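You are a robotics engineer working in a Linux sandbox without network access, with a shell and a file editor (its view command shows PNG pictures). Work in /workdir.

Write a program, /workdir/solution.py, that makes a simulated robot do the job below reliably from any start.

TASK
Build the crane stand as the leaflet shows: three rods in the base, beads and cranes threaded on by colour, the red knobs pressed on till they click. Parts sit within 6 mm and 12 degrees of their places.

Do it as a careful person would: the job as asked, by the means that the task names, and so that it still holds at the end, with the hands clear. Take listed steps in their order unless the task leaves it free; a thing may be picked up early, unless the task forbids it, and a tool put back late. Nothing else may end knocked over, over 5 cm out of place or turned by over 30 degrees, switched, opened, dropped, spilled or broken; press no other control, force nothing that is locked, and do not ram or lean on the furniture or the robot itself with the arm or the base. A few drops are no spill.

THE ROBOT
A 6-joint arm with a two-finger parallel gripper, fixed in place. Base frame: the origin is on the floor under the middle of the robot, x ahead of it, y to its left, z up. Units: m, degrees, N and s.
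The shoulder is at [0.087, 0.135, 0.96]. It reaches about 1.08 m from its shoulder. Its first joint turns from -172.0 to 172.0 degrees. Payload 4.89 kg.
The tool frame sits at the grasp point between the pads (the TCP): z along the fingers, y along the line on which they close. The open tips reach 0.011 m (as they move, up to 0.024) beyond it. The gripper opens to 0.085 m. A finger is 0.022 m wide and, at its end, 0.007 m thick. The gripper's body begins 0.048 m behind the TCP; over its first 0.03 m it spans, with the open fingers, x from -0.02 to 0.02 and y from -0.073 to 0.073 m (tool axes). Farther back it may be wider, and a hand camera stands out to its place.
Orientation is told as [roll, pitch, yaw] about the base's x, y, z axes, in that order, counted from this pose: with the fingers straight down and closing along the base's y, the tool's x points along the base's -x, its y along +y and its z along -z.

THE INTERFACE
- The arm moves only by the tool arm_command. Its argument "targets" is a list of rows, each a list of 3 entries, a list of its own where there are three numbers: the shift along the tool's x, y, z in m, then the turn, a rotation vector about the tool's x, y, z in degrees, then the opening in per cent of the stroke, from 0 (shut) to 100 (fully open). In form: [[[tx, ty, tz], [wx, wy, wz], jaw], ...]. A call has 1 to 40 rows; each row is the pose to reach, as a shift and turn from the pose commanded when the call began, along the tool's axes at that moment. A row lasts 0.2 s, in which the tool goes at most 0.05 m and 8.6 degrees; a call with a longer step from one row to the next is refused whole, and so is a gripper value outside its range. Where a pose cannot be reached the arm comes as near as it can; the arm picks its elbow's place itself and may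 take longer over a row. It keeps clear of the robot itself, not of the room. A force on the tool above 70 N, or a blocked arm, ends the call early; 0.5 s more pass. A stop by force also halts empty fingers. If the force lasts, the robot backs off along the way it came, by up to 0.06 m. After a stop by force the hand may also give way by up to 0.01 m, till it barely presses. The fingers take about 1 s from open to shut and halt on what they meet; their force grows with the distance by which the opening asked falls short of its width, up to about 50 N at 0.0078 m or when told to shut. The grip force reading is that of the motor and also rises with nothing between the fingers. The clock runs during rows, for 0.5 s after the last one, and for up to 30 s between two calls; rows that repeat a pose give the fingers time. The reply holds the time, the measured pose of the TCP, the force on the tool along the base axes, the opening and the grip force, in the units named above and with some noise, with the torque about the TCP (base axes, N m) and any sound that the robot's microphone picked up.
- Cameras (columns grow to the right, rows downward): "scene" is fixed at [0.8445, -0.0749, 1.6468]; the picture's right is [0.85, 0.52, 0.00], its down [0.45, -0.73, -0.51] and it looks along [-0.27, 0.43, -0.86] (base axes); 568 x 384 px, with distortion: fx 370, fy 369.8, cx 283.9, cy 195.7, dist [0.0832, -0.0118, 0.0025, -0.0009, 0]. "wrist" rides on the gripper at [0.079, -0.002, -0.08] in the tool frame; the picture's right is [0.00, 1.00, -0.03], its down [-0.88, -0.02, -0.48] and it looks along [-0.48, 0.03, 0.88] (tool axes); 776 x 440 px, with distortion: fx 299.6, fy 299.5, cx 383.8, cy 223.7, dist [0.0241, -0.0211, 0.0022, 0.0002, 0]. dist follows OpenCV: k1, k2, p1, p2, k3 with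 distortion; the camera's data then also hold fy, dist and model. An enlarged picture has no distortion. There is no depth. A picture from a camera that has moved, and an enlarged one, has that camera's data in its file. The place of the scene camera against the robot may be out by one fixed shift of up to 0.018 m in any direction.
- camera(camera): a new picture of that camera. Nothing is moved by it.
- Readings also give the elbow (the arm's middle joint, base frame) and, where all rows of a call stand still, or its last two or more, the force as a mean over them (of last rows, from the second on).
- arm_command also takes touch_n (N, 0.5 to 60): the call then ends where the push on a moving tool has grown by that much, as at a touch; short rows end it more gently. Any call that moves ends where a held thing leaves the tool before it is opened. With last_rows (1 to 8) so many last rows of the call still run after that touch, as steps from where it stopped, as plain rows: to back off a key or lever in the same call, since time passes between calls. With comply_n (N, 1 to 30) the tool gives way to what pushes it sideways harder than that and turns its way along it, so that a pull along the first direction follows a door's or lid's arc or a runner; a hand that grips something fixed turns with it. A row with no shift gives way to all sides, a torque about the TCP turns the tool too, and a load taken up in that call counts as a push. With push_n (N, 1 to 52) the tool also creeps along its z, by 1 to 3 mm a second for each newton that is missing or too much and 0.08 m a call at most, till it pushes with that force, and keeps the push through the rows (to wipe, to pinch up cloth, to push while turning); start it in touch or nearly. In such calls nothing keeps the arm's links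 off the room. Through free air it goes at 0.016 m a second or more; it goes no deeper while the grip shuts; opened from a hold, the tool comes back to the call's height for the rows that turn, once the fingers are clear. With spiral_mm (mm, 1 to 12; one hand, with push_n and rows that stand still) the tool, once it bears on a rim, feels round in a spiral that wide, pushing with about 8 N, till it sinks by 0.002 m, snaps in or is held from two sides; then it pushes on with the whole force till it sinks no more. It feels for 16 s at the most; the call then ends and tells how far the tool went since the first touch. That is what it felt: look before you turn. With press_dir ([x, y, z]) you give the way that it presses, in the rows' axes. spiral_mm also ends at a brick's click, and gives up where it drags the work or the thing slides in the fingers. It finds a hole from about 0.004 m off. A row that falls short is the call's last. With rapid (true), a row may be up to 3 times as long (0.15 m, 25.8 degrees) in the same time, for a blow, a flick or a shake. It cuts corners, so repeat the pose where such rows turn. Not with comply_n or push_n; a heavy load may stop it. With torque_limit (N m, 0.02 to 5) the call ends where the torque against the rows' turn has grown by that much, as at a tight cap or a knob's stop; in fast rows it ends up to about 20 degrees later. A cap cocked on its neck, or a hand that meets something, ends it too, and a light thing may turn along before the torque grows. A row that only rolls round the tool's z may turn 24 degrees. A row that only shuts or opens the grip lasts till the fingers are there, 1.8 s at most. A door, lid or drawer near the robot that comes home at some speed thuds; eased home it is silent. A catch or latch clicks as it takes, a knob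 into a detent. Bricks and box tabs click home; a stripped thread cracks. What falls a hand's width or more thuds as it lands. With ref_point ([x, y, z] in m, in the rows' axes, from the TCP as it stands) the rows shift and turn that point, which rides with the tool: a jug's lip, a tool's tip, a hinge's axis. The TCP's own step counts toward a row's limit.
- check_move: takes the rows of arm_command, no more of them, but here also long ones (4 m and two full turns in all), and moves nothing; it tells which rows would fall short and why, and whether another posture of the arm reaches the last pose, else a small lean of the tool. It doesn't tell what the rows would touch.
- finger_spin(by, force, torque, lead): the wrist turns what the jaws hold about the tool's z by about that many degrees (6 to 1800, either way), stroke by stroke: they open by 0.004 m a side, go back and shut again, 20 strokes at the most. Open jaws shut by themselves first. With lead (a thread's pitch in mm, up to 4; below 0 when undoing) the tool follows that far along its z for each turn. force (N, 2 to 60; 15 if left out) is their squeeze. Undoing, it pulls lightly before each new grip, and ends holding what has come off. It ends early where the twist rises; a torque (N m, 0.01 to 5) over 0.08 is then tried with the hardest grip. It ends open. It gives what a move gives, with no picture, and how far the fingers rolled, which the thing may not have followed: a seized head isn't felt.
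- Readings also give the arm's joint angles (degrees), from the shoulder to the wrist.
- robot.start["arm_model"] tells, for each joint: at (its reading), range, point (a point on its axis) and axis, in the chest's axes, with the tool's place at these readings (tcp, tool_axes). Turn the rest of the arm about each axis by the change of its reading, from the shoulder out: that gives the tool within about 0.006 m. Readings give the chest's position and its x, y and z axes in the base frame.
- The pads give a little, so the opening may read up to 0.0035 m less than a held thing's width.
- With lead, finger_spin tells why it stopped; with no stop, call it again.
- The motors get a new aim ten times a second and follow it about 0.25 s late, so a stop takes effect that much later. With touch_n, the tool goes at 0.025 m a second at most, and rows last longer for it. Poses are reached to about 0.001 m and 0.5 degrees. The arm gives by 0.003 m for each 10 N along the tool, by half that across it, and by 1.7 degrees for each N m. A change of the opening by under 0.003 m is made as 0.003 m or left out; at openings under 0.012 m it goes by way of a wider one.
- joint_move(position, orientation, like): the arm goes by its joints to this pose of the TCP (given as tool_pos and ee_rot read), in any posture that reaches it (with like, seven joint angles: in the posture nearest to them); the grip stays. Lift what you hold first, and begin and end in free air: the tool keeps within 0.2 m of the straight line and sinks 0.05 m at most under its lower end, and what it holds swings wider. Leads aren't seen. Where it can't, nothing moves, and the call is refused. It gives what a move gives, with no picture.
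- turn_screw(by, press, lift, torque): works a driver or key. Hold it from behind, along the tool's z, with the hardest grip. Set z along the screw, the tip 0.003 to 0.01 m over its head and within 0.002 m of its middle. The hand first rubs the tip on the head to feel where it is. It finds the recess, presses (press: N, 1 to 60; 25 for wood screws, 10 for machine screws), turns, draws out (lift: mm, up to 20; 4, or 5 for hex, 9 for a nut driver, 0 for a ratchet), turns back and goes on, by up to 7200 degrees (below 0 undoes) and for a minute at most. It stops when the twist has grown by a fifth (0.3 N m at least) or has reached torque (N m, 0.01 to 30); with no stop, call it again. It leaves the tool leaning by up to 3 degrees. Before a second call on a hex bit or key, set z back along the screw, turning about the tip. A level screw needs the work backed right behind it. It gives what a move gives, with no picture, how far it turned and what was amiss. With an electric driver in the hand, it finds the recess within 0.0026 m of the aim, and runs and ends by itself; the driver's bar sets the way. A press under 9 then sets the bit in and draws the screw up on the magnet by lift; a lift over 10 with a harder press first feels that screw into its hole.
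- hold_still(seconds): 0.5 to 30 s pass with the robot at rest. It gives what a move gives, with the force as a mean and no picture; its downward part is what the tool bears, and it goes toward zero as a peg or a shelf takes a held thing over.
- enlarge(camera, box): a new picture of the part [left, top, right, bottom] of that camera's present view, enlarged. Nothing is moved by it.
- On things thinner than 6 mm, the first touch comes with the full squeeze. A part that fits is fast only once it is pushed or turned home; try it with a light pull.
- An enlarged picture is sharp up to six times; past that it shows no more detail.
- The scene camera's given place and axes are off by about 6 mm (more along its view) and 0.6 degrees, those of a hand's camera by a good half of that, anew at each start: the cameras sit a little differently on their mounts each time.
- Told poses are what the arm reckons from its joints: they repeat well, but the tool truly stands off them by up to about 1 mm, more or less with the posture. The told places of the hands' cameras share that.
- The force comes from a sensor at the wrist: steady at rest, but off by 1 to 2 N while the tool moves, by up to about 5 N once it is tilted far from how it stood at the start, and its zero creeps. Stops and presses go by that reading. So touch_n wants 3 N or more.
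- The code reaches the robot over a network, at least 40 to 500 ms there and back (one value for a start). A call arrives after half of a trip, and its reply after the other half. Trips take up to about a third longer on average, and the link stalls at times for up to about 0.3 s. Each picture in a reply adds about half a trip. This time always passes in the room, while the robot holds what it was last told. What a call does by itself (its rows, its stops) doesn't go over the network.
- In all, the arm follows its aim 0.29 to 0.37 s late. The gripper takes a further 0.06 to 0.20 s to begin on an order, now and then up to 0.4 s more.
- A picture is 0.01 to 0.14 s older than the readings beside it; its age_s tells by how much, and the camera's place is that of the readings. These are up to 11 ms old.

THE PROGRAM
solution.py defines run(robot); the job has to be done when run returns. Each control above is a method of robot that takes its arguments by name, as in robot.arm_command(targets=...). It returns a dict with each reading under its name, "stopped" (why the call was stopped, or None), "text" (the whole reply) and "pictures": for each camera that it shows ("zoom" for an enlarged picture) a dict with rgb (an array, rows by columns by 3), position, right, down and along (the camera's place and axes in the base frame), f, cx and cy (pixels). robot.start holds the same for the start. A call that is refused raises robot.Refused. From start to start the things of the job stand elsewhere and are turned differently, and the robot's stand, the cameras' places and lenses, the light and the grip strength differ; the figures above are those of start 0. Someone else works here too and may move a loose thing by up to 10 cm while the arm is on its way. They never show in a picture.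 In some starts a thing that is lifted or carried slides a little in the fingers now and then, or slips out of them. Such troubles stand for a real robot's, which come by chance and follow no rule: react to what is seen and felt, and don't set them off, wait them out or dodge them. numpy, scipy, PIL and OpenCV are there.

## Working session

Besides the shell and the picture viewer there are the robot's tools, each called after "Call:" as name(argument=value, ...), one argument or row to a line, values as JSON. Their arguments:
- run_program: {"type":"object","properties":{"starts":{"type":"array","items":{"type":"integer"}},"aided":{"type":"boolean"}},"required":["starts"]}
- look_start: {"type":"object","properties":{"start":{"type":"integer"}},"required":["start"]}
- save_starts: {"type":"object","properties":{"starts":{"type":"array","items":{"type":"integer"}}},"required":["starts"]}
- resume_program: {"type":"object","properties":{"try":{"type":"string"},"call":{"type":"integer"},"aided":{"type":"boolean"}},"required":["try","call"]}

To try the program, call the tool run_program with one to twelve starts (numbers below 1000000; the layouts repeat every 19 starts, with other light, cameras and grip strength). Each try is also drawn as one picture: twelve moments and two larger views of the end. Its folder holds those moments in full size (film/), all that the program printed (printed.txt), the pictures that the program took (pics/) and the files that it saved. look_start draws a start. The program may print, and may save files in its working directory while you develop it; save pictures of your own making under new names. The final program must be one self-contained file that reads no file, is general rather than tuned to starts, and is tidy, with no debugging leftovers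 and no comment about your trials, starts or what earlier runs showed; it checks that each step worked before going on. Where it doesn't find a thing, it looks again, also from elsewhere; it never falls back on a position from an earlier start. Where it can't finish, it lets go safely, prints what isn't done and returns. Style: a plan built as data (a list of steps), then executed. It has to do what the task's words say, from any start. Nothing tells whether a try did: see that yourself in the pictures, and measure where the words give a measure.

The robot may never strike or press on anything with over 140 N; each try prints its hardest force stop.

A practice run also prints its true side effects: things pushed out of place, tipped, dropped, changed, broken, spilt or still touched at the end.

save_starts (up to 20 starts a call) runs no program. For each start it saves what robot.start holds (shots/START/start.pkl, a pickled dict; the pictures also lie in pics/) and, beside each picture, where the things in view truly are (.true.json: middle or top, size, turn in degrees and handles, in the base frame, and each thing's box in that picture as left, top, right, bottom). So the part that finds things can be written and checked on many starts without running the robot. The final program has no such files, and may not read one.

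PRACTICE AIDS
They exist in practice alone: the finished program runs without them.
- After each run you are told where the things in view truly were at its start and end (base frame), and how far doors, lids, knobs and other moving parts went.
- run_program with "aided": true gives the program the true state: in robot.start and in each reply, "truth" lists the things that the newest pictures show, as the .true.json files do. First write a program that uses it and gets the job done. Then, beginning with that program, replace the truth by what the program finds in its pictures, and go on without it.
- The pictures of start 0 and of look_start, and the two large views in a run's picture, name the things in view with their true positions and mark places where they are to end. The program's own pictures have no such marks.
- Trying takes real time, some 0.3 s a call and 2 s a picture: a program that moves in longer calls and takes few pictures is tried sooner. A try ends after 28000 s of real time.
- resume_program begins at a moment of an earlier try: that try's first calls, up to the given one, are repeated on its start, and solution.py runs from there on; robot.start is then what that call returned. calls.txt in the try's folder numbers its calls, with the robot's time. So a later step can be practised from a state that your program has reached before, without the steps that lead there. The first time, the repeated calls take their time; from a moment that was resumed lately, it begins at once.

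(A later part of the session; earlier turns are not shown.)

View /workdir/my/scenes0.png

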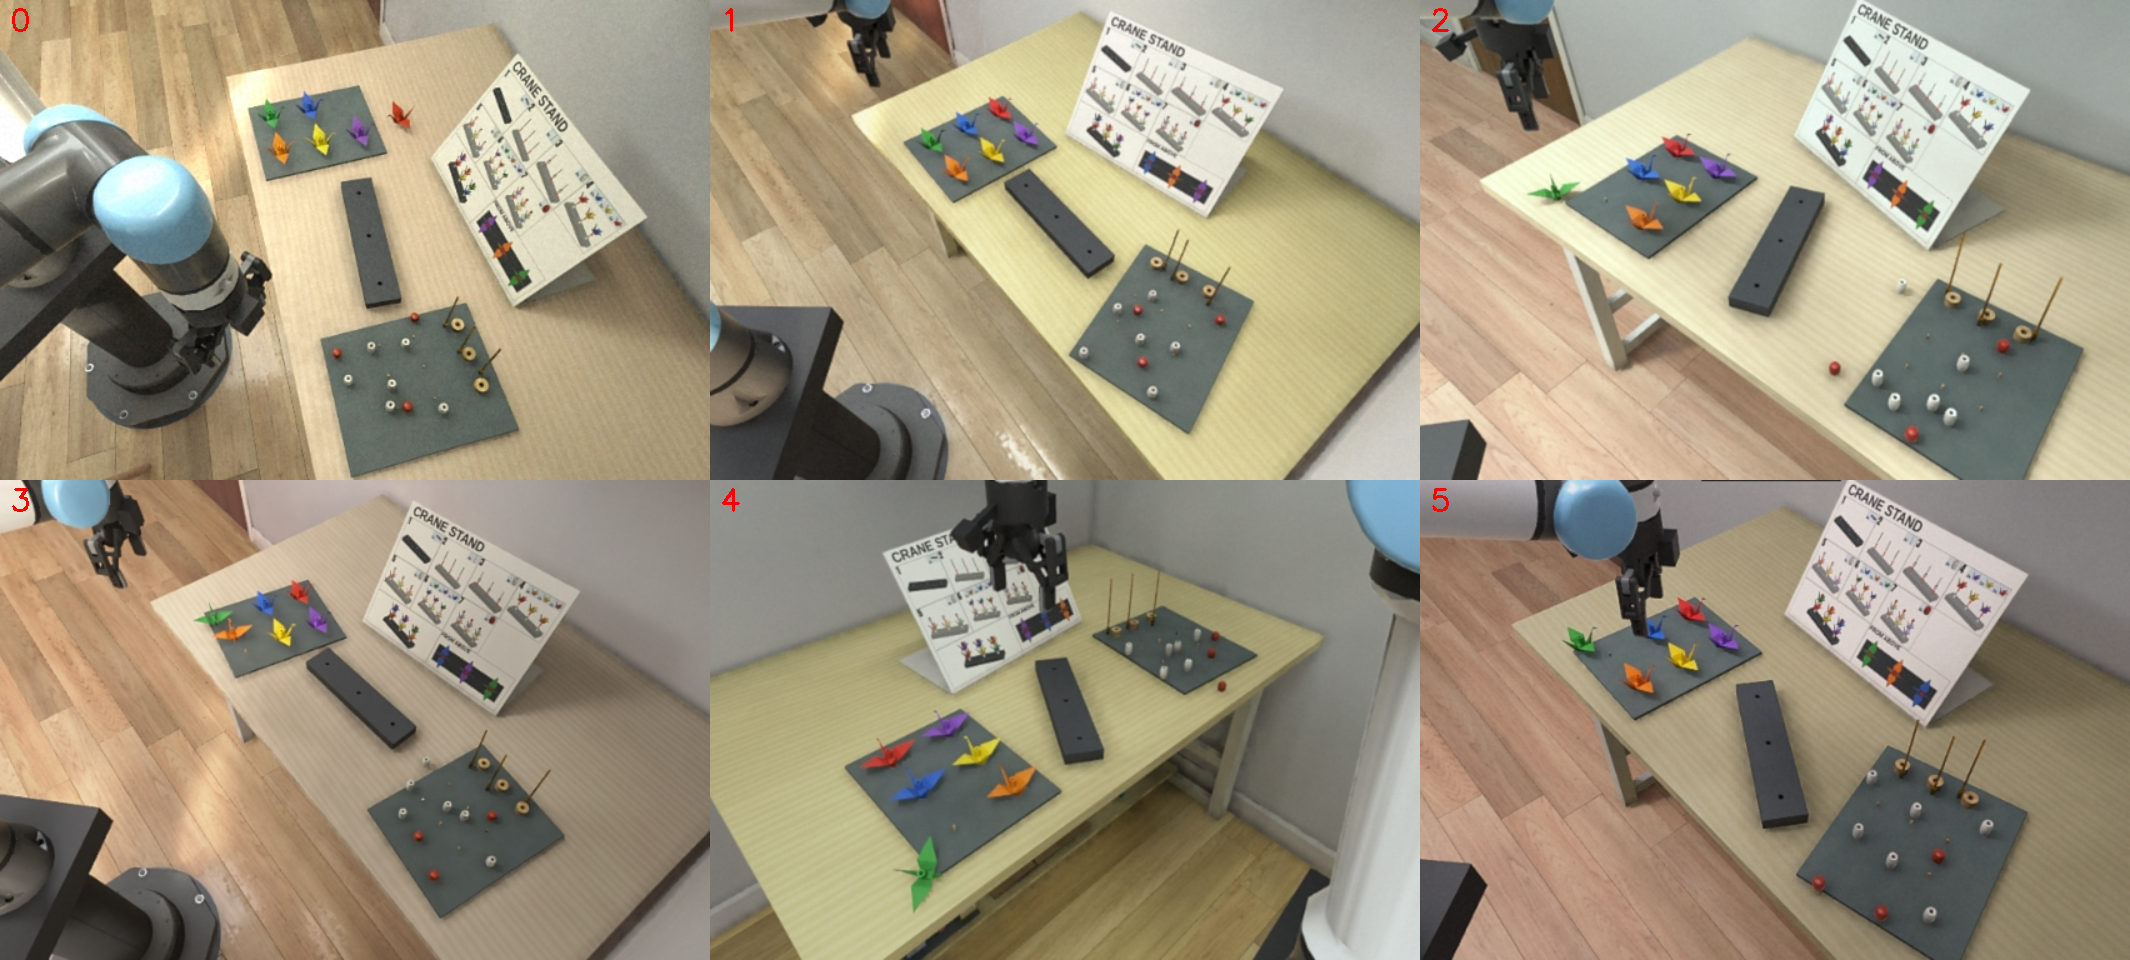

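View /workdir/my/scenes6.png

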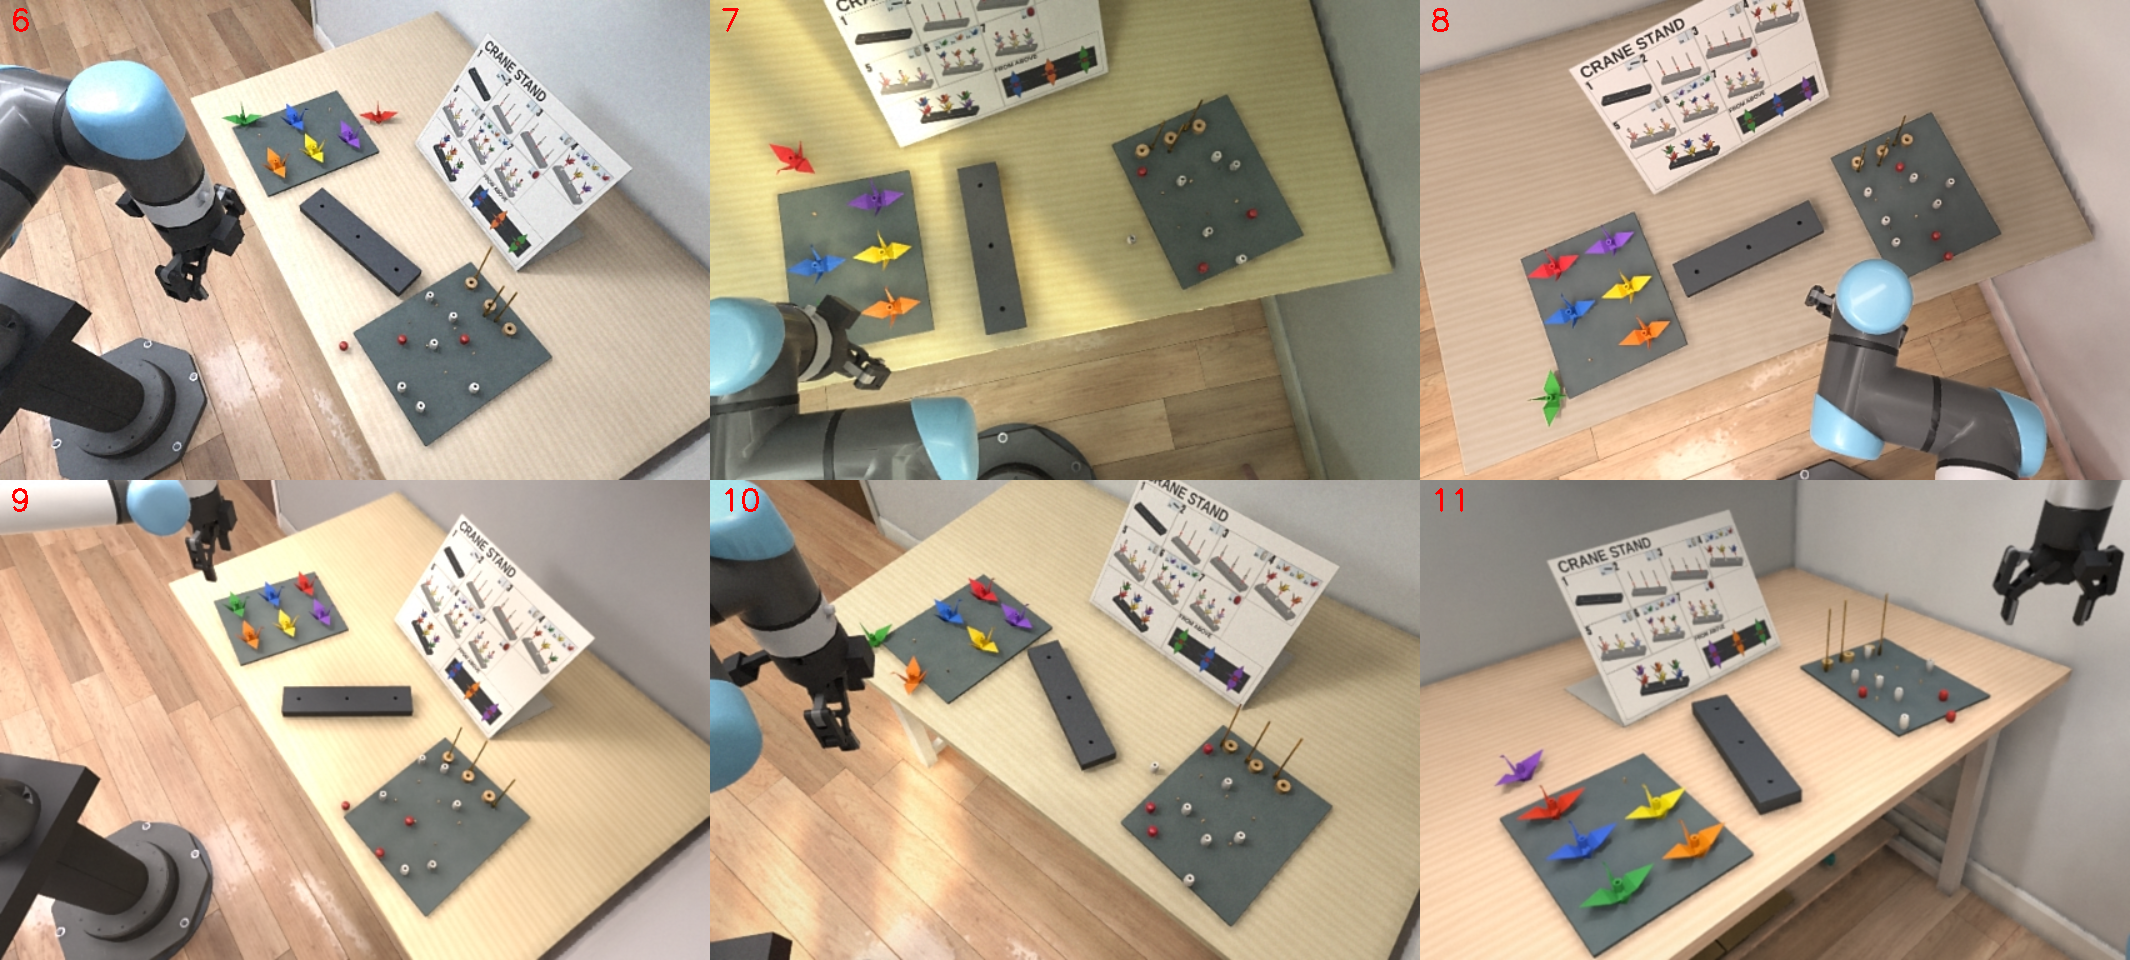

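View /workdir/my/scenes12.png

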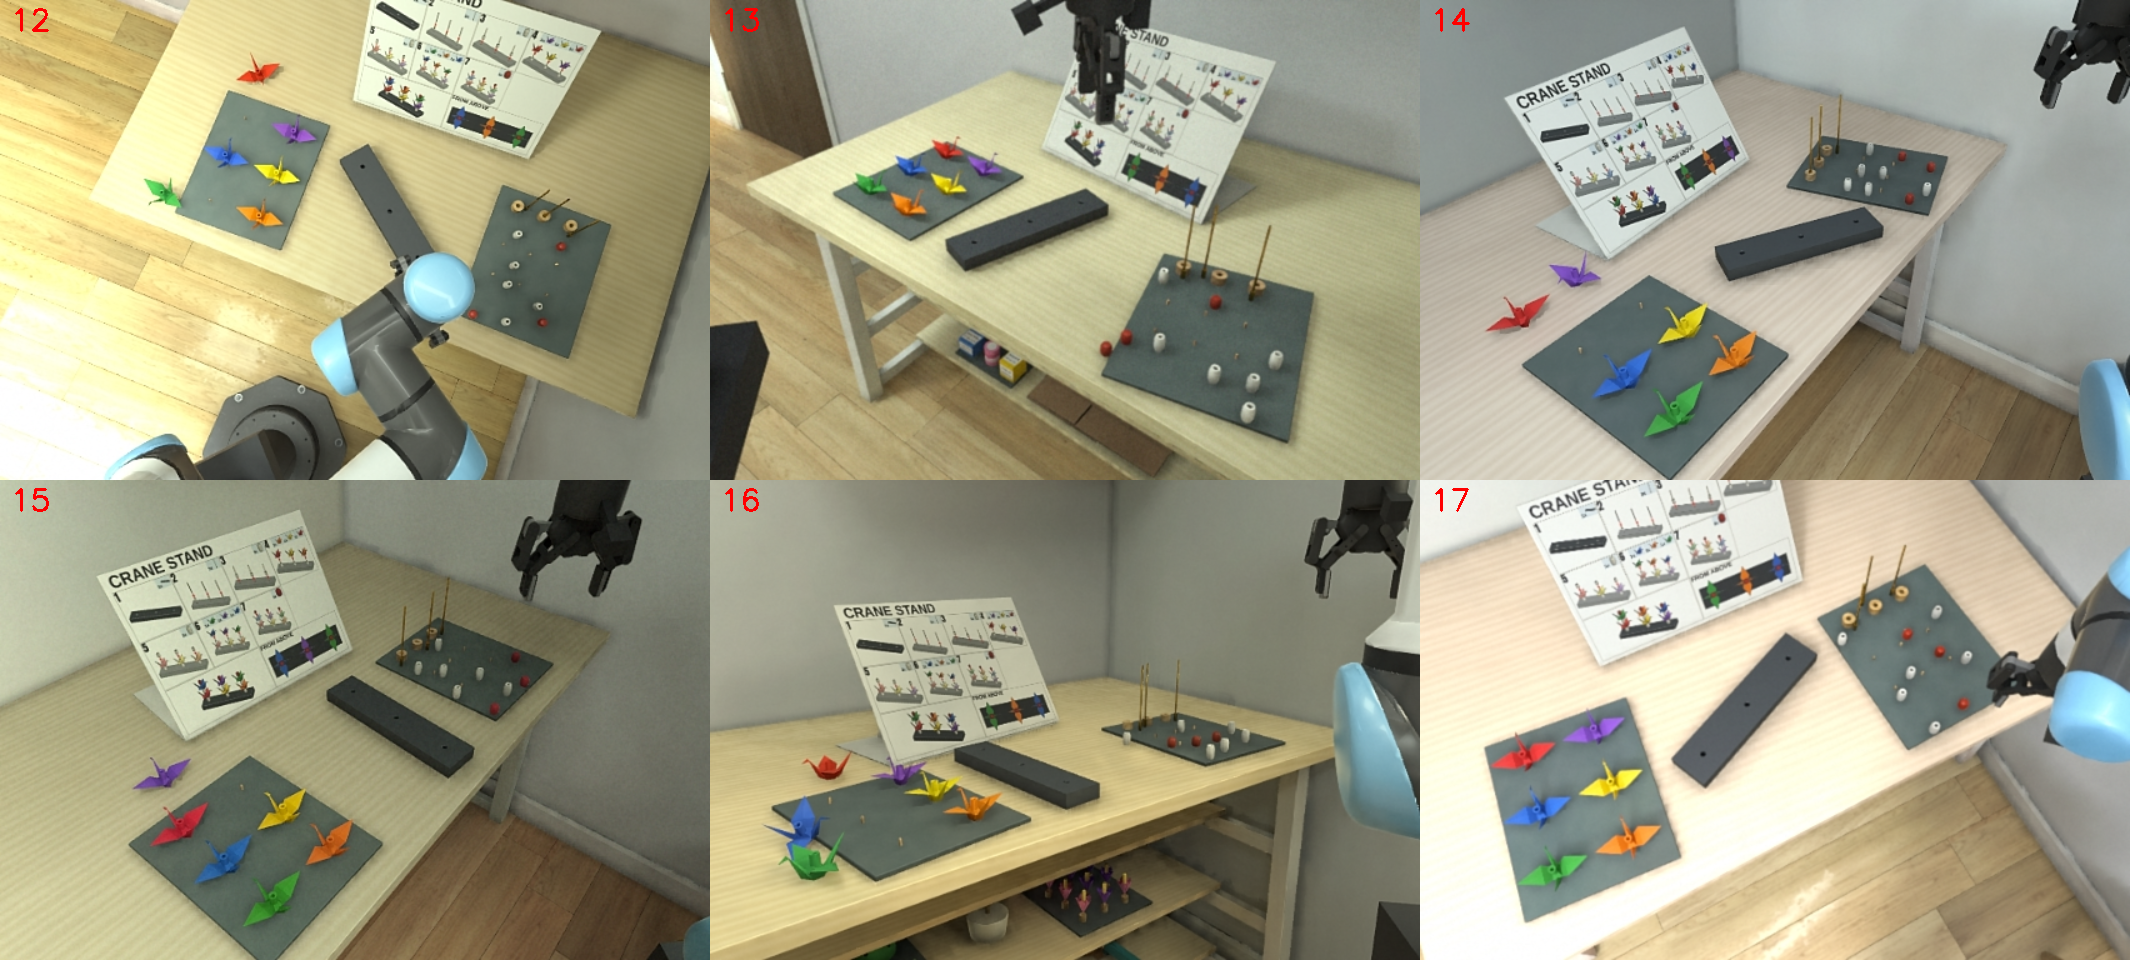

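```bash
cd /workdir; cat > solution.py <<'EOF'
import numpy as np, json
def run(robot):
    print(json.dumps(robot.start.get('truth'))[:6000])
    for box in [[60,15,275,215],[150,15,250,90],[80,100,190,200],[160,90,275,180],[160,230,290,320],[170,295,260,360],[300,70,370,160],[330,105,440,180],[40,195,160,285]]:
        r=robot.enlarge(camera='scene',box=box)
        p=r['pictures']['zoom']
        print({k:(v if k!='rgb' else v.shape) for k,v in p.items()}, r['text'])
    print(r.keys())
    print([a for a in dir(robot) if not a.startswith('_')])
EOF
```

```text
(no output)
```

Call:
run_program(
  starts=[14],
  aided=true,
)

```text
start 14: the program ran to its end; ended at 2 s after 9 calls; force stops 0; side effects: none; picture: runs/002_start14/film.png
truly, at the start (base frame, m): slate crane base middle [0.659, 0.363, 0.761], turned 107.0 degrees; brass rod middle [0.883, 0.309, 0.825], turned -178.0 degrees; white paper bead middle [0.789, 0.09, 0.768], turned -9.0 degrees; small red crane middle [0.529, 0.812, 0.771], turned 43.0 degrees; white paper bead middle [0.828, 0.241, 0.768], turned 118.0 degrees; small green crane middle [0.317, 0.574, 0.779], turned 46.0 degrees; brass rod middle [0.933, 0.283, 0.825], turned 15.0 degrees; white paper bead middle [0.863, 0.159, 0.768], turned 12.0 degrees; small yellow crane middle [0.466, 0.565, 0.779], turned 46.0 degrees; white paper bead middle [0.879, 0.201, 0.768], turned -150.0 degrees; small orange crane middle [0.399, 0.495, 0.779], turned 46.0 degrees; brass rod middle [0.98, 0.233, 0.825], turned 78.0 degrees; white paper bead middle [0.806, 0.204, 0.768], turned -137.0 degrees; small blue crane middle [0.384, 0.644, 0.779], turned 46.0 degrees; white paper bead middle [0.966, 0.162,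 0.768], turned -77.0 degrees; small purple crane middle [0.614, 0.744, 0.771], turned 152.0 degrees
truly, at the end (base frame, m): slate crane base middle [0.659, 0.363, 0.761], turned 107.0 degrees; brass rod middle [0.883, 0.309, 0.825], turned -178.0 degrees; white paper bead middle [0.789, 0.09, 0.768], turned -9.0 degrees; small red crane middle [0.529, 0.812, 0.771], turned 43.0 degrees; white paper bead middle [0.828, 0.241, 0.768], turned 118.0 degrees; small green crane middle [0.317, 0.574, 0.779], turned 46.0 degrees; brass rod middle [0.933, 0.283, 0.825], turned 15.0 degrees; white paper bead middle [0.863, 0.159, 0.768], turned 12.0 degrees; small yellow crane middle [0.466, 0.565, 0.779], turned 46.0 degrees; white paper bead middle [0.879, 0.201, 0.768], turned -150.0 degrees; small orange crane middle [0.399, 0.495, 0.779], turned 46.0 degrees; brass rod middle [0.98, 0.233, 0.825], turned 78.0 degrees; white paper bead middle [0.806, 0.204, 0.768], turned -137.0 degrees; small blue crane middle [0.384, 0.644, 0.779], turned 46.0 degrees; white paper bead middle [0.966, 0.162, 0.768], turned -77.0 degrees; small purple crane middle [0.614, 0.744, 0.771], turned 152.0 degrees
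, -0.9924,  0.    ]), 'down': array([-0.6121,  0.0761, -0.7871]), 'along': array([ 0.7811, -0.0971, -0.6169]), 'f': 2374.8, 'cx': 755.0, 'cy': 931.4, 'age_s': 0.122, 'rgb': (383, 568, 3)} 5.19 times; it has an f, cx and cy of its own
{'position': array([-0.16  ,  0.4889,  1.4082]), 'right': array([-0.1233, -0.9924,  0.    ]), 'down': array([-0.6121,  0.0761, -0.7871]), 'along': array([ 0.7811, -0.0971, -0.6169]), 'f': 1763.6, 'cx': 879.8, 'cy': 371.2, 'age_s': 0.092, 'rgb': (383, 568, 3)} 3.85 times; it has an f, cx and cy of its own
{'position': array([-0.16  ,  0.4889,  1.4082]), 'right': array([-0.1233, -0.9924,  0.    ]), 'down': array([-0.6121,  0.0761, -0.7871]), 'along': array([ 0.7811, -0.0971, -0.6169]), 'f': 1954.2, 'cx': 599.7, 'cy': 455.2, 'age_s': 0.081, 'rgb': (383, 568, 3)} 4.27 times; it has an f, cx and cy of its own
{'position': array([-0.16  ,  0.4889,  1.4082]), 'right': array([-0.1233, -0.9924,  0.    ]), 'down': array([-0.6121,  0.0761, -0.7871]), 'along': array([ 0.7811, -0.0971, -0.6169]), 'f': 1957.8, 'cx': 568.4, 'cy': -140.5, 'age_s': 0.118, 'rgb': (383, 568, 3)} 4.27 times; it has an f, cx and cy of its own
{'position': array([-0.16  ,  0.4889,  1.4082]), 'right': array([-0.1233, -0.9924,  0.    ]), 'down': array([-0.6121,  0.0761, -0.7871]), 'along': array([ 0.7811, -0.0971, -0.6169]), 'f': 2730.4, 'cx': 738.5, 'cy': -579.3, 'age_s': 0.107, 'rgb': (383, 568, 3)} 5.96 times; it has an f, cx and cy of its own
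{'position': array([-0.16  ,  0.4889,  1.4082]), 'right': array([-0.1233, -0.9924,  0.    ]), 'down': array([-0.6121,  0.0761, -0.7871]), 'along': array([ 0.7811, -0.0971, -0.6169]), 'f': 1961.4, 'cx': 100.7, 'cy': 540.9, 'age_s': 0.087, 'rgb': (383, 568, 3)} 4.28 times; it has an f, cx and cy of its own
{'position': array([-0.16  ,  0.4889,  1.4082]), 'right': array([-0.1233, -0.9924,  0.    ]), 'down': array([-0.6121,  0.0761, -0.7871]), 'along': array([ 0.7811, -0.0971, -0.6169]), 'f': 2341.2, 'cx': -186.7, 'cy': 469.1, 'age_s': 0.124, 'rgb': (383, 568, 3)} 5.11 times; it has an f, cx and cy of its own
{'position': array([-0.16  ,  0.4889,  1.4082]), 'right': array([-0.1233, -0.9924,  0.    ]), 'down': array([-0.6121,  0.0761, -0.7871]), 'along': array([ 0.7811, -0.0971, -0.6169]), 'f': 1966.7, 'cx': 1092.4, 'cy': 8.3, 'age_s': 0.103, 'rgb': (383, 568, 3)} 4.29 times; it has an f, cx and cy of its own
dict_keys(['stopped', 'text', '4.29 times; it has an f, cx and cy of its own', 'truth', 'pictures'])
['Refused', 'start']
```

```bash
cd /workdir; ls -R runs/002_start14 | head -60; cat runs/002_start14/calls.txt; cat > my/mont.py <<'EOF'
import sys,cv2,numpy as np
# mont.py out cols scale files...
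out,cols,sc=sys.argv[1],int(sys.argv[2]),float(sys.argv[3])
ims=[]
for f in sys.argv[4:]:
    im=cv2.imread(f)
    im=cv2.resize(im,None,fx=sc,fy=sc,interpolation=cv2.INTER_CUBIC if sc>1 else cv2.INTER_AREA)
    cv2.putText(im,f.split('/')[-1][:-4][-22:],(4,14),0,0.45,(0,0,255),1)
    ims.append(im)
H=max(i.shape[0] for i in ims);W=max(i.shape[1] for i in ims)
rows=(len(ims)+cols-1)//cols
M=np.zeros((rows*H,cols*W,3),np.uint8)
for k,im in enumerate(ims):
    M[k//cols*H:k//cols*H+im.shape[0],k%cols*W:k%cols*W+im.shape[1]]=im
cv2.imwrite(out,M)
EOF
python3 my/mont.py my/m.png 3 1.15 runs/002_start14/pics/*zoom*.png
```

```text
runs/002_start14:
calls.txt
film
film.png
pics
printed.txt
solution.py

runs/002_start14/film:
00_0s.png
01_0s.png
02_0s.png
03_0s.png
04_0s.png
05_0s.png
06_2s.png
07_2s.png
08_2s.png
09_2s.png
10_2s.png
11_2s.png

runs/002_start14/pics:
000_scene.json
000_scene.png
000_wrist.json
000_wrist.png
001_zoom.json
001_zoom.png
002_zoom.json
002_zoom.png
003_zoom.json
003_zoom.png
004_zoom.json
004_zoom.png
005_zoom.json
005_zoom.png
006_zoom.json
006_zoom.png
007_zoom.json
007_zoom.png
008_zoom.json
008_zoom.png
009_zoom.json
009_zoom.png
1 0.1 s enlarge
2 0.3 s enlarge
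3 0.4 s enlarge
4 0.6 s enlarge
5 0.8 s enlarge
6 1.0 s enlarge
7 1.2 s enlarge
8 1.3 s enlarge
9 1.5 s enlarge
```

View /workdir/my/m.png

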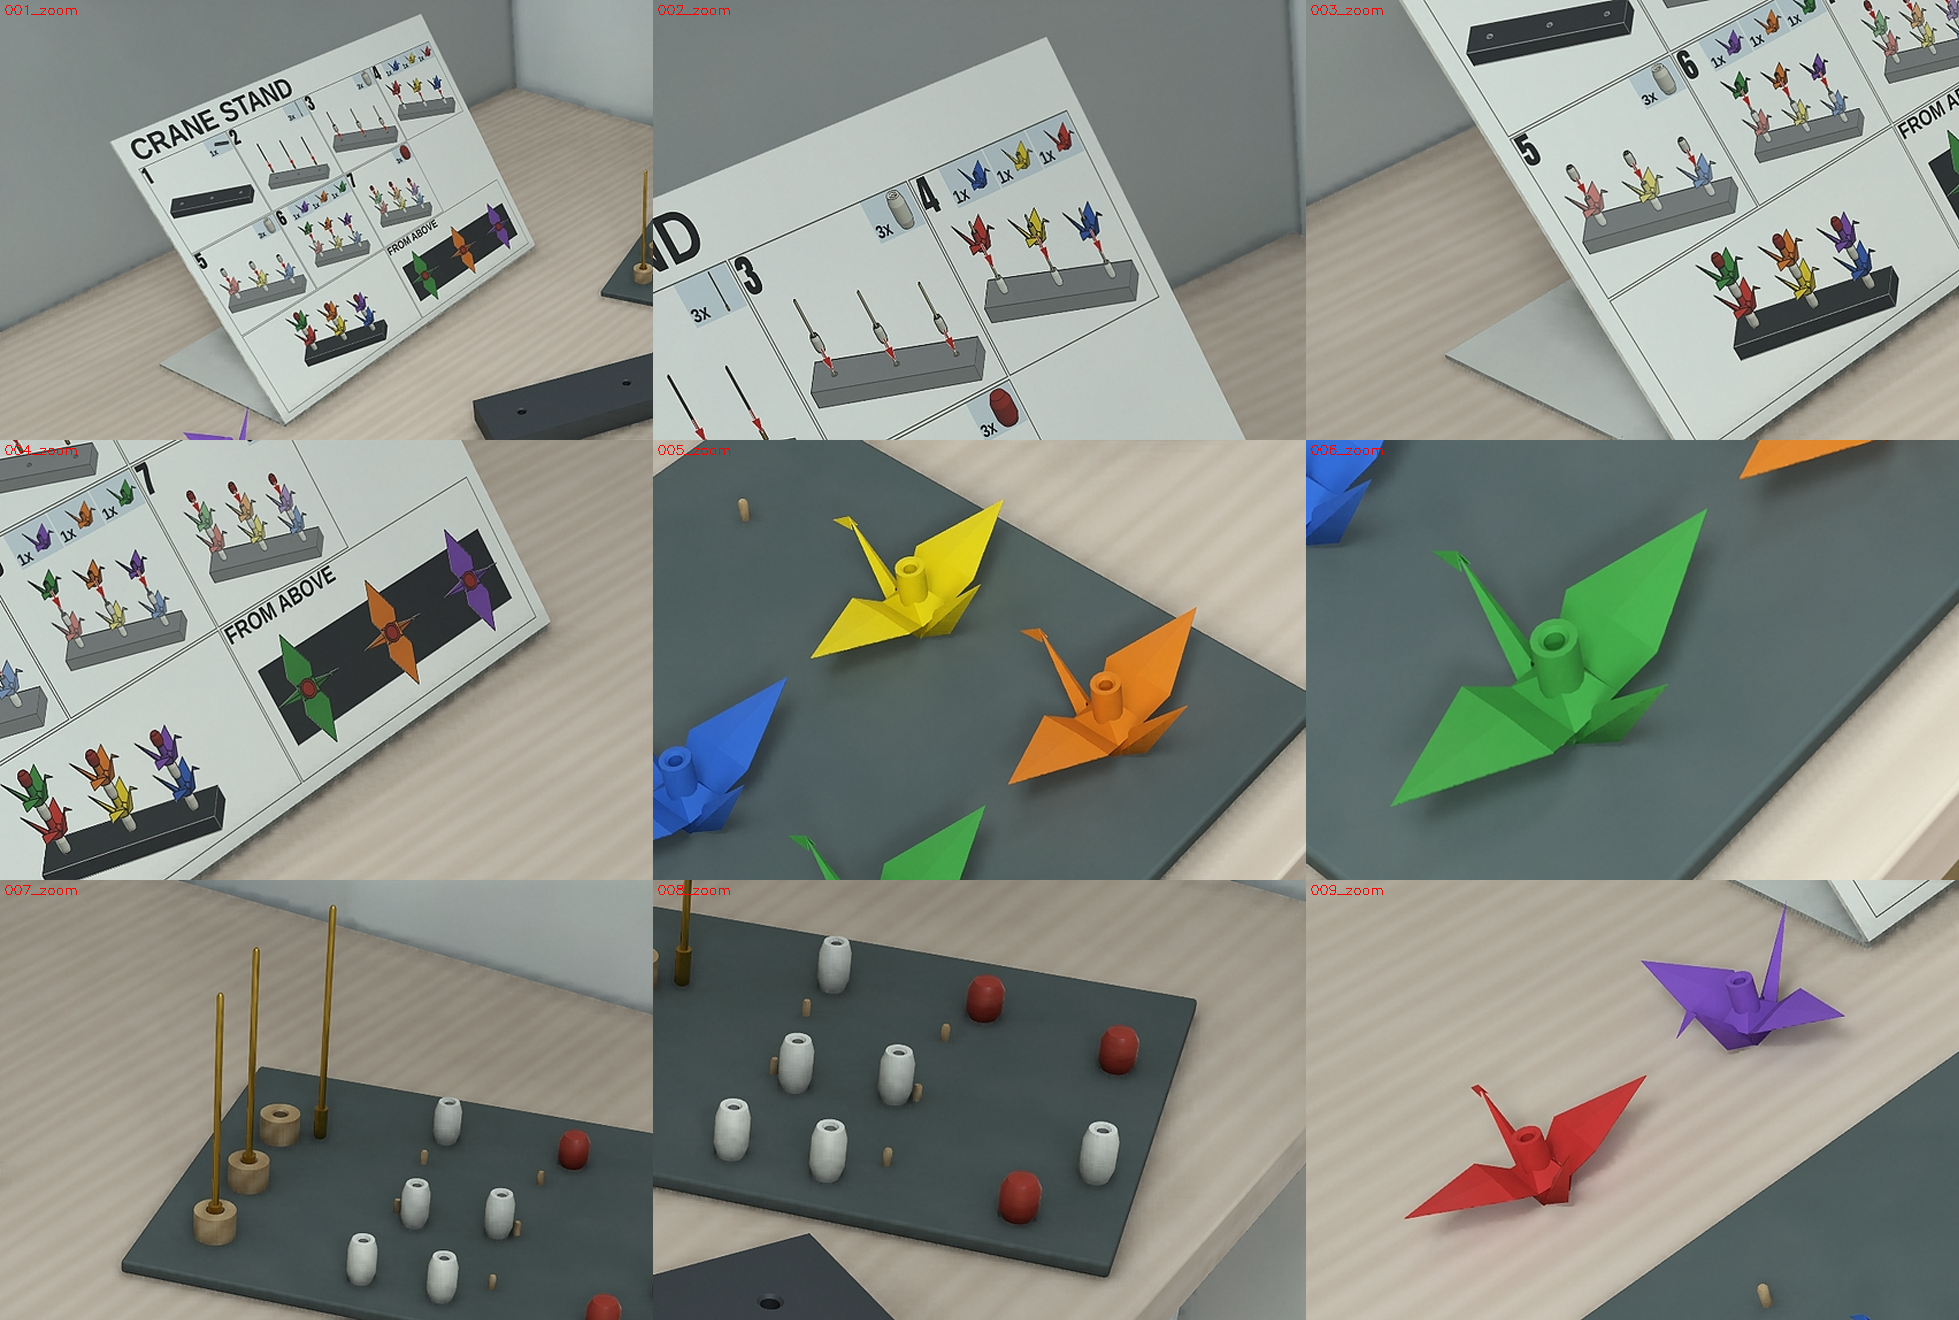

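```bash
cd /workdir; mkdir -p dev; cat > dev/lib0.py <<'EOF'
import numpy as np, json, pickle, cv2, time
from scipy.spatial.transform import Rotation as Rot
R0=np.diag([-1.,1.,-1.])
UP=np.array([0,0,1.])
def unit(v): v=np.asarray(v,float); return v/np.linalg.norm(v)
def rot(axis,deg): return Rot.from_rotvec(unit(axis)*np.radians(deg)).as_matrix()
def hand(az,tilt):
    """camera side (tool x) toward azimuth az; tilt>0 raises the camera over the fingers"""
    return rot(UP,az+180)@R0@rot([0,1,0],tilt)
class Arm:
    def __init__(s,robot):
        s.r=robot; s.log=[]; s.read(robot.start); s.jaw=min(100,s.gap/0.085*100); s.n=0
        w=robot.start.get('pictures',{}).get('wrist') or robot.camera(camera='wrist')['pictures']['wrist']
        s.w=w
        s.cp=s.R.T@(w['position']-s.p); s.cR=s.R.T@np.array([w['right'],w['down'],w['along']]).T
    def read(s,r):
        s.last=r
        s.p=np.array(r['tool_pos']); s.R=Rot.from_euler('xyz',r['ee_rot'],degrees=True).as_matrix()@R0
        s.gap=r['finger_gap']; s.F=np.array(r['force'])
        return r
    def move(s,p=None,R=None,gap=None,step=0.04,hold=0,say=False,**kw):
        p=s.p if p is None else np.asarray(p,float); R=s.R if R is None else R
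        if gap is not None: s.jaw=float(np.clip(gap/0.085*100,0,100))
        d=s.R.T@(p-s.p); w=Rot.from_matrix(s.R.T@R).as_rotvec(degrees=True)
        n=int(max(1,np.ceil(np.linalg.norm(d)/step),np.ceil(np.linalg.norm(w)/8)))
        n=min(n,40-hold)
        rows=[[(d*k/n).tolist(),(w*k/n).tolist(),s.jaw] for k in range(1,n+1)]
        rows+=[rows[-1]]*hold
        r=s.read(s.r.arm_command(targets=rows,**kw))
        if say or r['stopped']: print('MOVE',np.round(p,4),r['text'].replace('\n',' | ').split('| elbow')[0],'STOP',r['stopped'],{k:v for k,v in r.items() if 'sound' in k})
        return r
    def cam(s): return s.p+s.R@s.cp, s.R@s.cR
    def zoom(s,X=None,k=6,name=''):
        if X is None: u,v=388,220
        else:
            c,M=s.cam(); q=M.T@(np.asarray(X)-c); u=s.w['cx']+s.w['f']*q[0]/q[2]; v=s.w['cy']+s.w['f']*q[1]/q[2]
        if k==1: r=s.r.camera(camera='wrist'); pic=r['pictures']['wrist']
        else:
            a,b=388/k,220/k
            u=np.clip(u,a,776-a); v=np.clip(v,b,440-b)
            r=s.r.enlarge(camera='wrist',box=[int(u-a),int(v-b),int(u+a),int(v+b)]); pic=r['pictures']['zoom']
        s.log.append(dict(name=name,pic=pic,p=s.p,R=s.R,gap=s.gap,q=s.last.get('joint angles'),truth=r.get('truth')))
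        return pic
    def szoom(s,X,k=6,name=''):
        sc=getattr(s,'sc',None) or s.r.start.get('pictures',{}).get('scene') or s.r.camera(camera='scene')['pictures']['scene']
        s.sc=sc
        M=np.array([sc['right'],sc['down'],sc['along']]); q=M@(np.asarray(X)-sc['position'])
        x=q[:2]/q[2]; r2=x@x; x=x*(1+sc['dist'][0]*r2+sc['dist'][1]*r2*r2)
        u,v=sc['cx']+sc['f']*x[0],sc['cy']+sc['f']*x[1]
        a,b=284/k,192/k
        u=np.clip(u,a,568-a); v=np.clip(v,b,384-b)
        r=s.r.enlarge(camera='scene',box=[int(u-a),int(v-b),int(u+a),int(v+b)]); pic=r['pictures']['zoom']
        s.log.append(dict(name=name,pic=pic,p=s.p,R=s.R,gap=s.gap,scene=True,truth=r.get('truth')))
        return pic
    def view(s,X,az,elev,dist,off=0):
        """camera at azimuth az, elevation elev from X; hand beyond (camera under)"""
        c=np.asarray(X)+dist*np.array([np.cos(np.radians(az))*np.cos(np.radians(elev)),np.sin(np.radians(az))*np.cos(np.radians(elev)),np.sin(np.radians(elev))])
        R=hand(az,elev-61-off)
        return c-R@s.cp,R
    def save(s): pickle.dump(s.log,open('log.pkl','wb'))
EOF
cat > dev/e1.py <<'EOF'
def run(robot):
    A=Arm(robot)
    print(A.cp,A.cR)
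    # gripper seen by the scene camera
    P=np.array([0.42,0.36,1.0])
    A.move(P,hand(173,0),say=True)
    A.szoom(P+[0,0,0.09],2.2,'g_open_front')
    A.zoom(k=1,name='open')
    A.move(gap=0.02,say=True); A.zoom(P-[0,0,0.015],4,'f20'); A.szoom(P+[0,0,0.02],5,'g20')
    A.move(gap=0.0,say=True); A.zoom(P-[0,0,0.015],4,'f0'); A.zoom(k=1,name='shut'); A.szoom(P+[0,0,0.02],5,'g0')
    A.move(P,hand(83,0),say=True); A.szoom(P+[0,0.03,0.07],2.5,'g_side')
    A.move(P,hand(263-90,0)); A.move(P,hand(263,0),say=True); A.szoom(P+[0,-0.03,0.07],2.5,'g_side2')
    A.move(gap=0.085,say=True)
    X=np.array([0.317,0.574,0.775])
    for az,el,off in [(226,75,0),(226,40,0),(180,40,0),(136,40,0),(136,25,10),(136,65,0),(90,50,0),(46,50,0)]:
        p,R=A.view(X,az,el,0.2,off)
        A.move(p,R,say=True); A.move(p,R,say=True)
        A.zoom(X,4,f'crane{az}_{el}')
    A.save()
EOF
cat dev/lib0.py dev/e1.py > solution.py
```

```text
(no output)
```

Call:
run_program(
  starts=[14],
  aided=true,
)

```text
start 14: the program ran to its end; ended at 44 s after 40 calls; force stops 0; side effects: none; picture: runs/003_start14/film.png
truly, at the start (base frame, m): slate crane base middle [0.659, 0.363, 0.761], turned 107.0 degrees; brass rod middle [0.883, 0.309, 0.825], turned -178.0 degrees; white paper bead middle [0.789, 0.09, 0.768], turned -9.0 degrees; small red crane middle [0.529, 0.812, 0.771], turned 43.0 degrees; white paper bead middle [0.828, 0.241, 0.768], turned 118.0 degrees; small green crane middle [0.317, 0.574, 0.779], turned 46.0 degrees; brass rod middle [0.933, 0.283, 0.825], turned 15.0 degrees; white paper bead middle [0.863, 0.159, 0.768], turned 12.0 degrees; small yellow crane middle [0.466, 0.565, 0.779], turned 46.0 degrees; white paper bead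 middle [0.879, 0.201, 0.768], turned -150.0 degrees; small orange crane middle [0.399, 0.495, 0.779], turned 46.0 degrees; brass rod middle [0.98, 0.233, 0.825], turned 78.0 degrees; white paper bead middle [0.806, 0.204, 0.768], turned -137.0 degrees; small blue crane middle [0.384, 0.644, 0.779], turned 46.0 degrees; white paper bead middle [0.966, 0.162, 0.768], turned -77.0 degrees; small purple crane middle [0.614, 0.744, 0.771], turned 152.0 degrees
truly, at the end (base frame, m): slate crane base middle [0.659, 0.363, 0.761], turned 107.0 degrees; brass rod middle [0.883, 0.309, 0.825], turned -178.0 degrees; white paper bead middle [0.789, 0.09, 0.768], turned -9.0 degrees; small red crane middle [0.529, 0.812, 0.771], turned 43.0 degrees; white paper bead middle [0.828, 0.241, 0.768], turned 118.0 degrees; small green crane middle [0.317, 0.574, 0.779], turned 46.0 degrees; brass rod middle [0.933, 0.283, 0.825], turned 15.0 degrees; white paper bead middle [0.863, 0.159, 0.768], turned 12.0 degrees; small yellow crane middle [0.466, 0.565, 0.779], turned 46.0 degrees; white paper bead middle [0.879, 0.201, 0.768], turned -150.0 degrees; small orange crane middle [0.399, 0.495, 0.779], turned 46.0 degrees; brass rod middle [0.98, 0.233, 0.825], turned 78.0 degrees; white paper bead middle [0.806, 0.204, 0.768], turned -137.0 degrees; small blue crane middle [0.384, 0.644, 0.779], turned 46.0 degrees; white paper bead middle [0.966, 0.162, 0.768], turned -77.0 degrees; small purple crane middle [0.614, 0.744, 0.771], turned 152.0 degrees
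]  STOP None {}
MOVE [0.2807 0.6035 0.8551] clock: 32.5 | tool_pos: [0.2806, 0.6037, 0.8548] | ee_rot: [0.0, -21.1, -44.2] | force: [-0.3, 0.5, -0.5] | moment: [-0.08, -0.08, 0.01] | finger_gap: 0.0848 | grip_force: 0.1 | joint angles: [65.3, 34.9, 0.0, 88.4, 116.0, 109.8, 110.7]  STOP None {}
MOVE [0.2681 0.6157 0.8607] clock: 34.2 | tool_pos: [0.2684, 0.6163, 0.8615] | ee_rot: [-0.3, -45.5, -43.8] | force: [0.3, 0.9, -2.0] | moment: [-0.19, -0.18, -0.07] | finger_gap: 0.0848 | grip_force: 0.0 | joint angles: [73.0, 44.2, 0.0, 75.0, 94.3, 129.4, 126.0]  STOP None {}
MOVE [0.2681 0.6157 0.8607] clock: 35.1 | tool_pos: [0.2684, 0.6152, 0.8602] | ee_rot: [0.1, -46.0, -44.1] | force: [-0.1, 1.7, -1.5] | moment: [-0.24, -0.19, -0.12] | finger_gap: 0.0848 | grip_force: 0.1 | joint angles: [73.1, 44.3, 0.0, 75.3, 94.4, 129.8, 126.4]  STOP None {}
MOVE [0.3083 0.577  0.8673] clock: 37.4 | tool_pos: [0.3078, 0.5765, 0.8676] | ee_rot: [0.3, 3.7, -43.7] | force: [-0.6, 0.5, 0.5] | moment: [-0.09, -0.08, 0.01] | finger_gap: 0.0848 | grip_force: 0.0 | joint angles: [53.0, 26.6, 0.0, 99.6, 127.0, 86.3, 96.7]  STOP None {}
MOVE [0.3083 0.577  0.8673] clock: 38.3 | tool_pos: [0.3082, 0.5765, 0.8677] | ee_rot: [-0.1, 4.1, -44.3] | force: [-0.3, 0.3, 0.7] | moment: [-0.04, -0.03, 0.02] | finger_gap: 0.0848 | grip_force: 0.0 | joint angles: [52.8, 26.7, 0.0, 99.4, 126.5, 86.0, 97.1]  STOP None {}
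MOVE [0.313 0.606 0.862] clock: 40.4 | tool_pos: [0.3135, 0.6067, 0.862] | ee_rot: [0.1, -11.1, -90.0] | force: [-0.4, 0.6, -0.1] | moment: [-0.07, -0.05, 0.02] | finger_gap: 0.0848 | grip_force: 0.0 | joint angles: [57.8, 35.4, 0.0, 83.7, 109.7, 96.0, 148.3]  STOP None {}
MOVE [0.313 0.606 0.862] clock: 41.2 | tool_pos: [0.3124, 0.6067, 0.8621] | ee_rot: [0.1, -11.1, -89.8] | force: [-0.3, 0.2, -0.1] | moment: [-0.02, -0.05, 0.03] | finger_gap: 0.0848 | grip_force: 0.0 | joint angles: [57.9, 35.3, 0.0, 83.8, 109.8, 96.0, 148.2]  STOP None {}
MOVE [0.3364 0.5997 0.862 ] clock: 43.1 | tool_pos: [0.3308, 0.5999, 0.862] | ee_rot: [-0.6, -11.1, -121.0] | force: [0.3, 0.9, 0.6] | moment: [-0.11, 0.03, 0.03] | finger_gap: 0.0848 | grip_force: 0.1 | joint angles: [54.1, 35.8, 0.0, 82.6, 107.2, 90.4, 175.2]  STOP None {}
MOVE [0.3364 0.5997 0.862 ] clock: 44.0 | tool_pos: [0.332, 0.6, 0.8618] | ee_rot: [-0.6, -11.1, -121.4] | force: [0.5, 0.6, 0.3] | moment: [-0.07, 0.07, 0.01] | finger_gap: 0.0848 | grip_force: 0.1 | joint angles: [54.0, 35.8, 0.0, 82.5, 107.2, 90.3, 175.5]  STOP None {}
```

```bash
cd /workdir; ls runs/003_start14; head -14 runs/003_start14/printed.txt | cut -c1-220; python3 my/mont.py my/m.png 3 0.85 $(ls runs/003_start14/pics/*.png | sed -n 3,11p);  python3 my/mont.py my/m2.png 3 0.85 $(ls runs/003_start14/pics/*.png | sed -n 12,20p)
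```

```text
calls.txt
film
film.png
log.pkl
pics
printed.txt
solution.py
[ 0.0822      0.00395443 -0.08340703] [[-0.0449     -0.9026     -0.4282    ]
 [ 0.99898137 -0.04544746 -0.00882291]
 [-0.01154357 -0.42822133  0.90361678]]
MOVE [0.42 0.36 1.  ] clock: 3.5 | tool_pos: [0.4205, 0.3592, 0.9997] | ee_rot: [0.2, 0.0, -6.7] | force: [0.4, 0.7, 0.6] | moment: [-0.1, 0.06, 0.01] | finger_gap: 0.0852 | grip_force: 0.1 | joint angles: [29.5, 3.4, 0.
MOVE [0.4205 0.3592 0.9997] clock: 6.6 | tool_pos: [0.4198, 0.3602, 0.9997] | ee_rot: [0.2, 0.0, -7.1] | force: [-0.9, 0.7, 0.3] | mean force: [0.15, 0.57, 0.95] | moment: [-0.09, -0.11, 0.02] | finger_gap: 0.02 | grip_f
MOVE [0.4198 0.3602 0.9997] clock: 8.3 | tool_pos: [0.4198, 0.3602, 0.9997] | ee_rot: [0.2, 0.0, -7.1] | force: [-0.9, 0.6, 0.5] | mean force: [-0.83, 0.66, 0.34] | moment: [-0.09, -0.12, 0.0] | finger_gap: 0.0 | grip_fo
MOVE [0.42 0.36 1.  ] clock: 11.9 | tool_pos: [0.4199, 0.3599, 0.9998] | ee_rot: [-0.1, 0.0, -97.2] | force: [-0.5, 0.4, 0.1] | moment: [-0.04, -0.06, 0.02] | finger_gap: 0.0 | grip_force: 23.2 | joint angles: [29.7, 3.5
MOVE [0.42 0.36 1.  ] clock: 18.3 | tool_pos: [0.4206, 0.3596, 0.9996] | ee_rot: [-0.2, 0.1, 83.3] | force: [0.0, 0.0, 0.1] | moment: [-0.01, 0.03, 0.0] | finger_gap: 0.0 | grip_force: 23.3 | joint angles: [29.7, 3.5, 0.
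MOVE [0.4206 0.3596 0.9996] clock: 20.6 | tool_pos: [0.4206, 0.3596, 0.9996] | ee_rot: [-0.2, 0.1, 83.2] | force: [0.1, 0.2, 0.0] | mean force: [-0.03, 0.05, 0.13] | moment: [-0.03, 0.02, 0.02] | finger_gap: 0.0848 | gri
MOVE [0.3253 0.5769 0.8674] clock: 22.8 | tool_pos: [0.3252, 0.5777, 0.8679] | ee_rot: [0.2, 14.1, 45.9] | force: [0.1, 0.1, 0.2] | moment: [0.0, 0.0, 0.02] | finger_gap: 0.0848 | grip_force: 0.0 | joint angles: [52.5, 3
MOVE [0.3253 0.5769 0.8674] clock: 23.7 | tool_pos: [0.3251, 0.5768, 0.8678] | ee_rot: [0.3, 14.0, 46.0] | force: [-0.1, -0.2, 0.3] | moment: [0.04, -0.03, 0.01] | finger_gap: 0.0848 | grip_force: 0.1 | joint angles: [52
MOVE [0.2875 0.5377 0.8551] clock: 25.6 | tool_pos: [0.2876, 0.5376, 0.855] | ee_rot: [-0.5, -21.1, 46.0] | force: [-0.6, 0.6, 0.0] | moment: [-0.06, -0.08, -0.05] | finger_gap: 0.0848 | grip_force: 0.0 | joint angles: [
MOVE [0.2875 0.5377 0.8551] clock: 26.5 | tool_pos: [0.2877, 0.5376, 0.8548] | ee_rot: [0.2, -21.1, 46.2] | force: [-0.5, 1.5, 0.1] | moment: [-0.18, -0.05, -0.07] | finger_gap: 0.0848 | grip_force: 0.0 | joint angles: [
MOVE [0.2704 0.57   0.8551] clock: 28.6 | tool_pos: [0.2704, 0.5707, 0.8556] | ee_rot: [0.0, -21.0, -0.2] | force: [-0.3, 0.5, -0.5] | moment: [-0.04, -0.07, -0.01] | finger_gap: 0.0848 | grip_force: 0.1 | joint angles: 
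```

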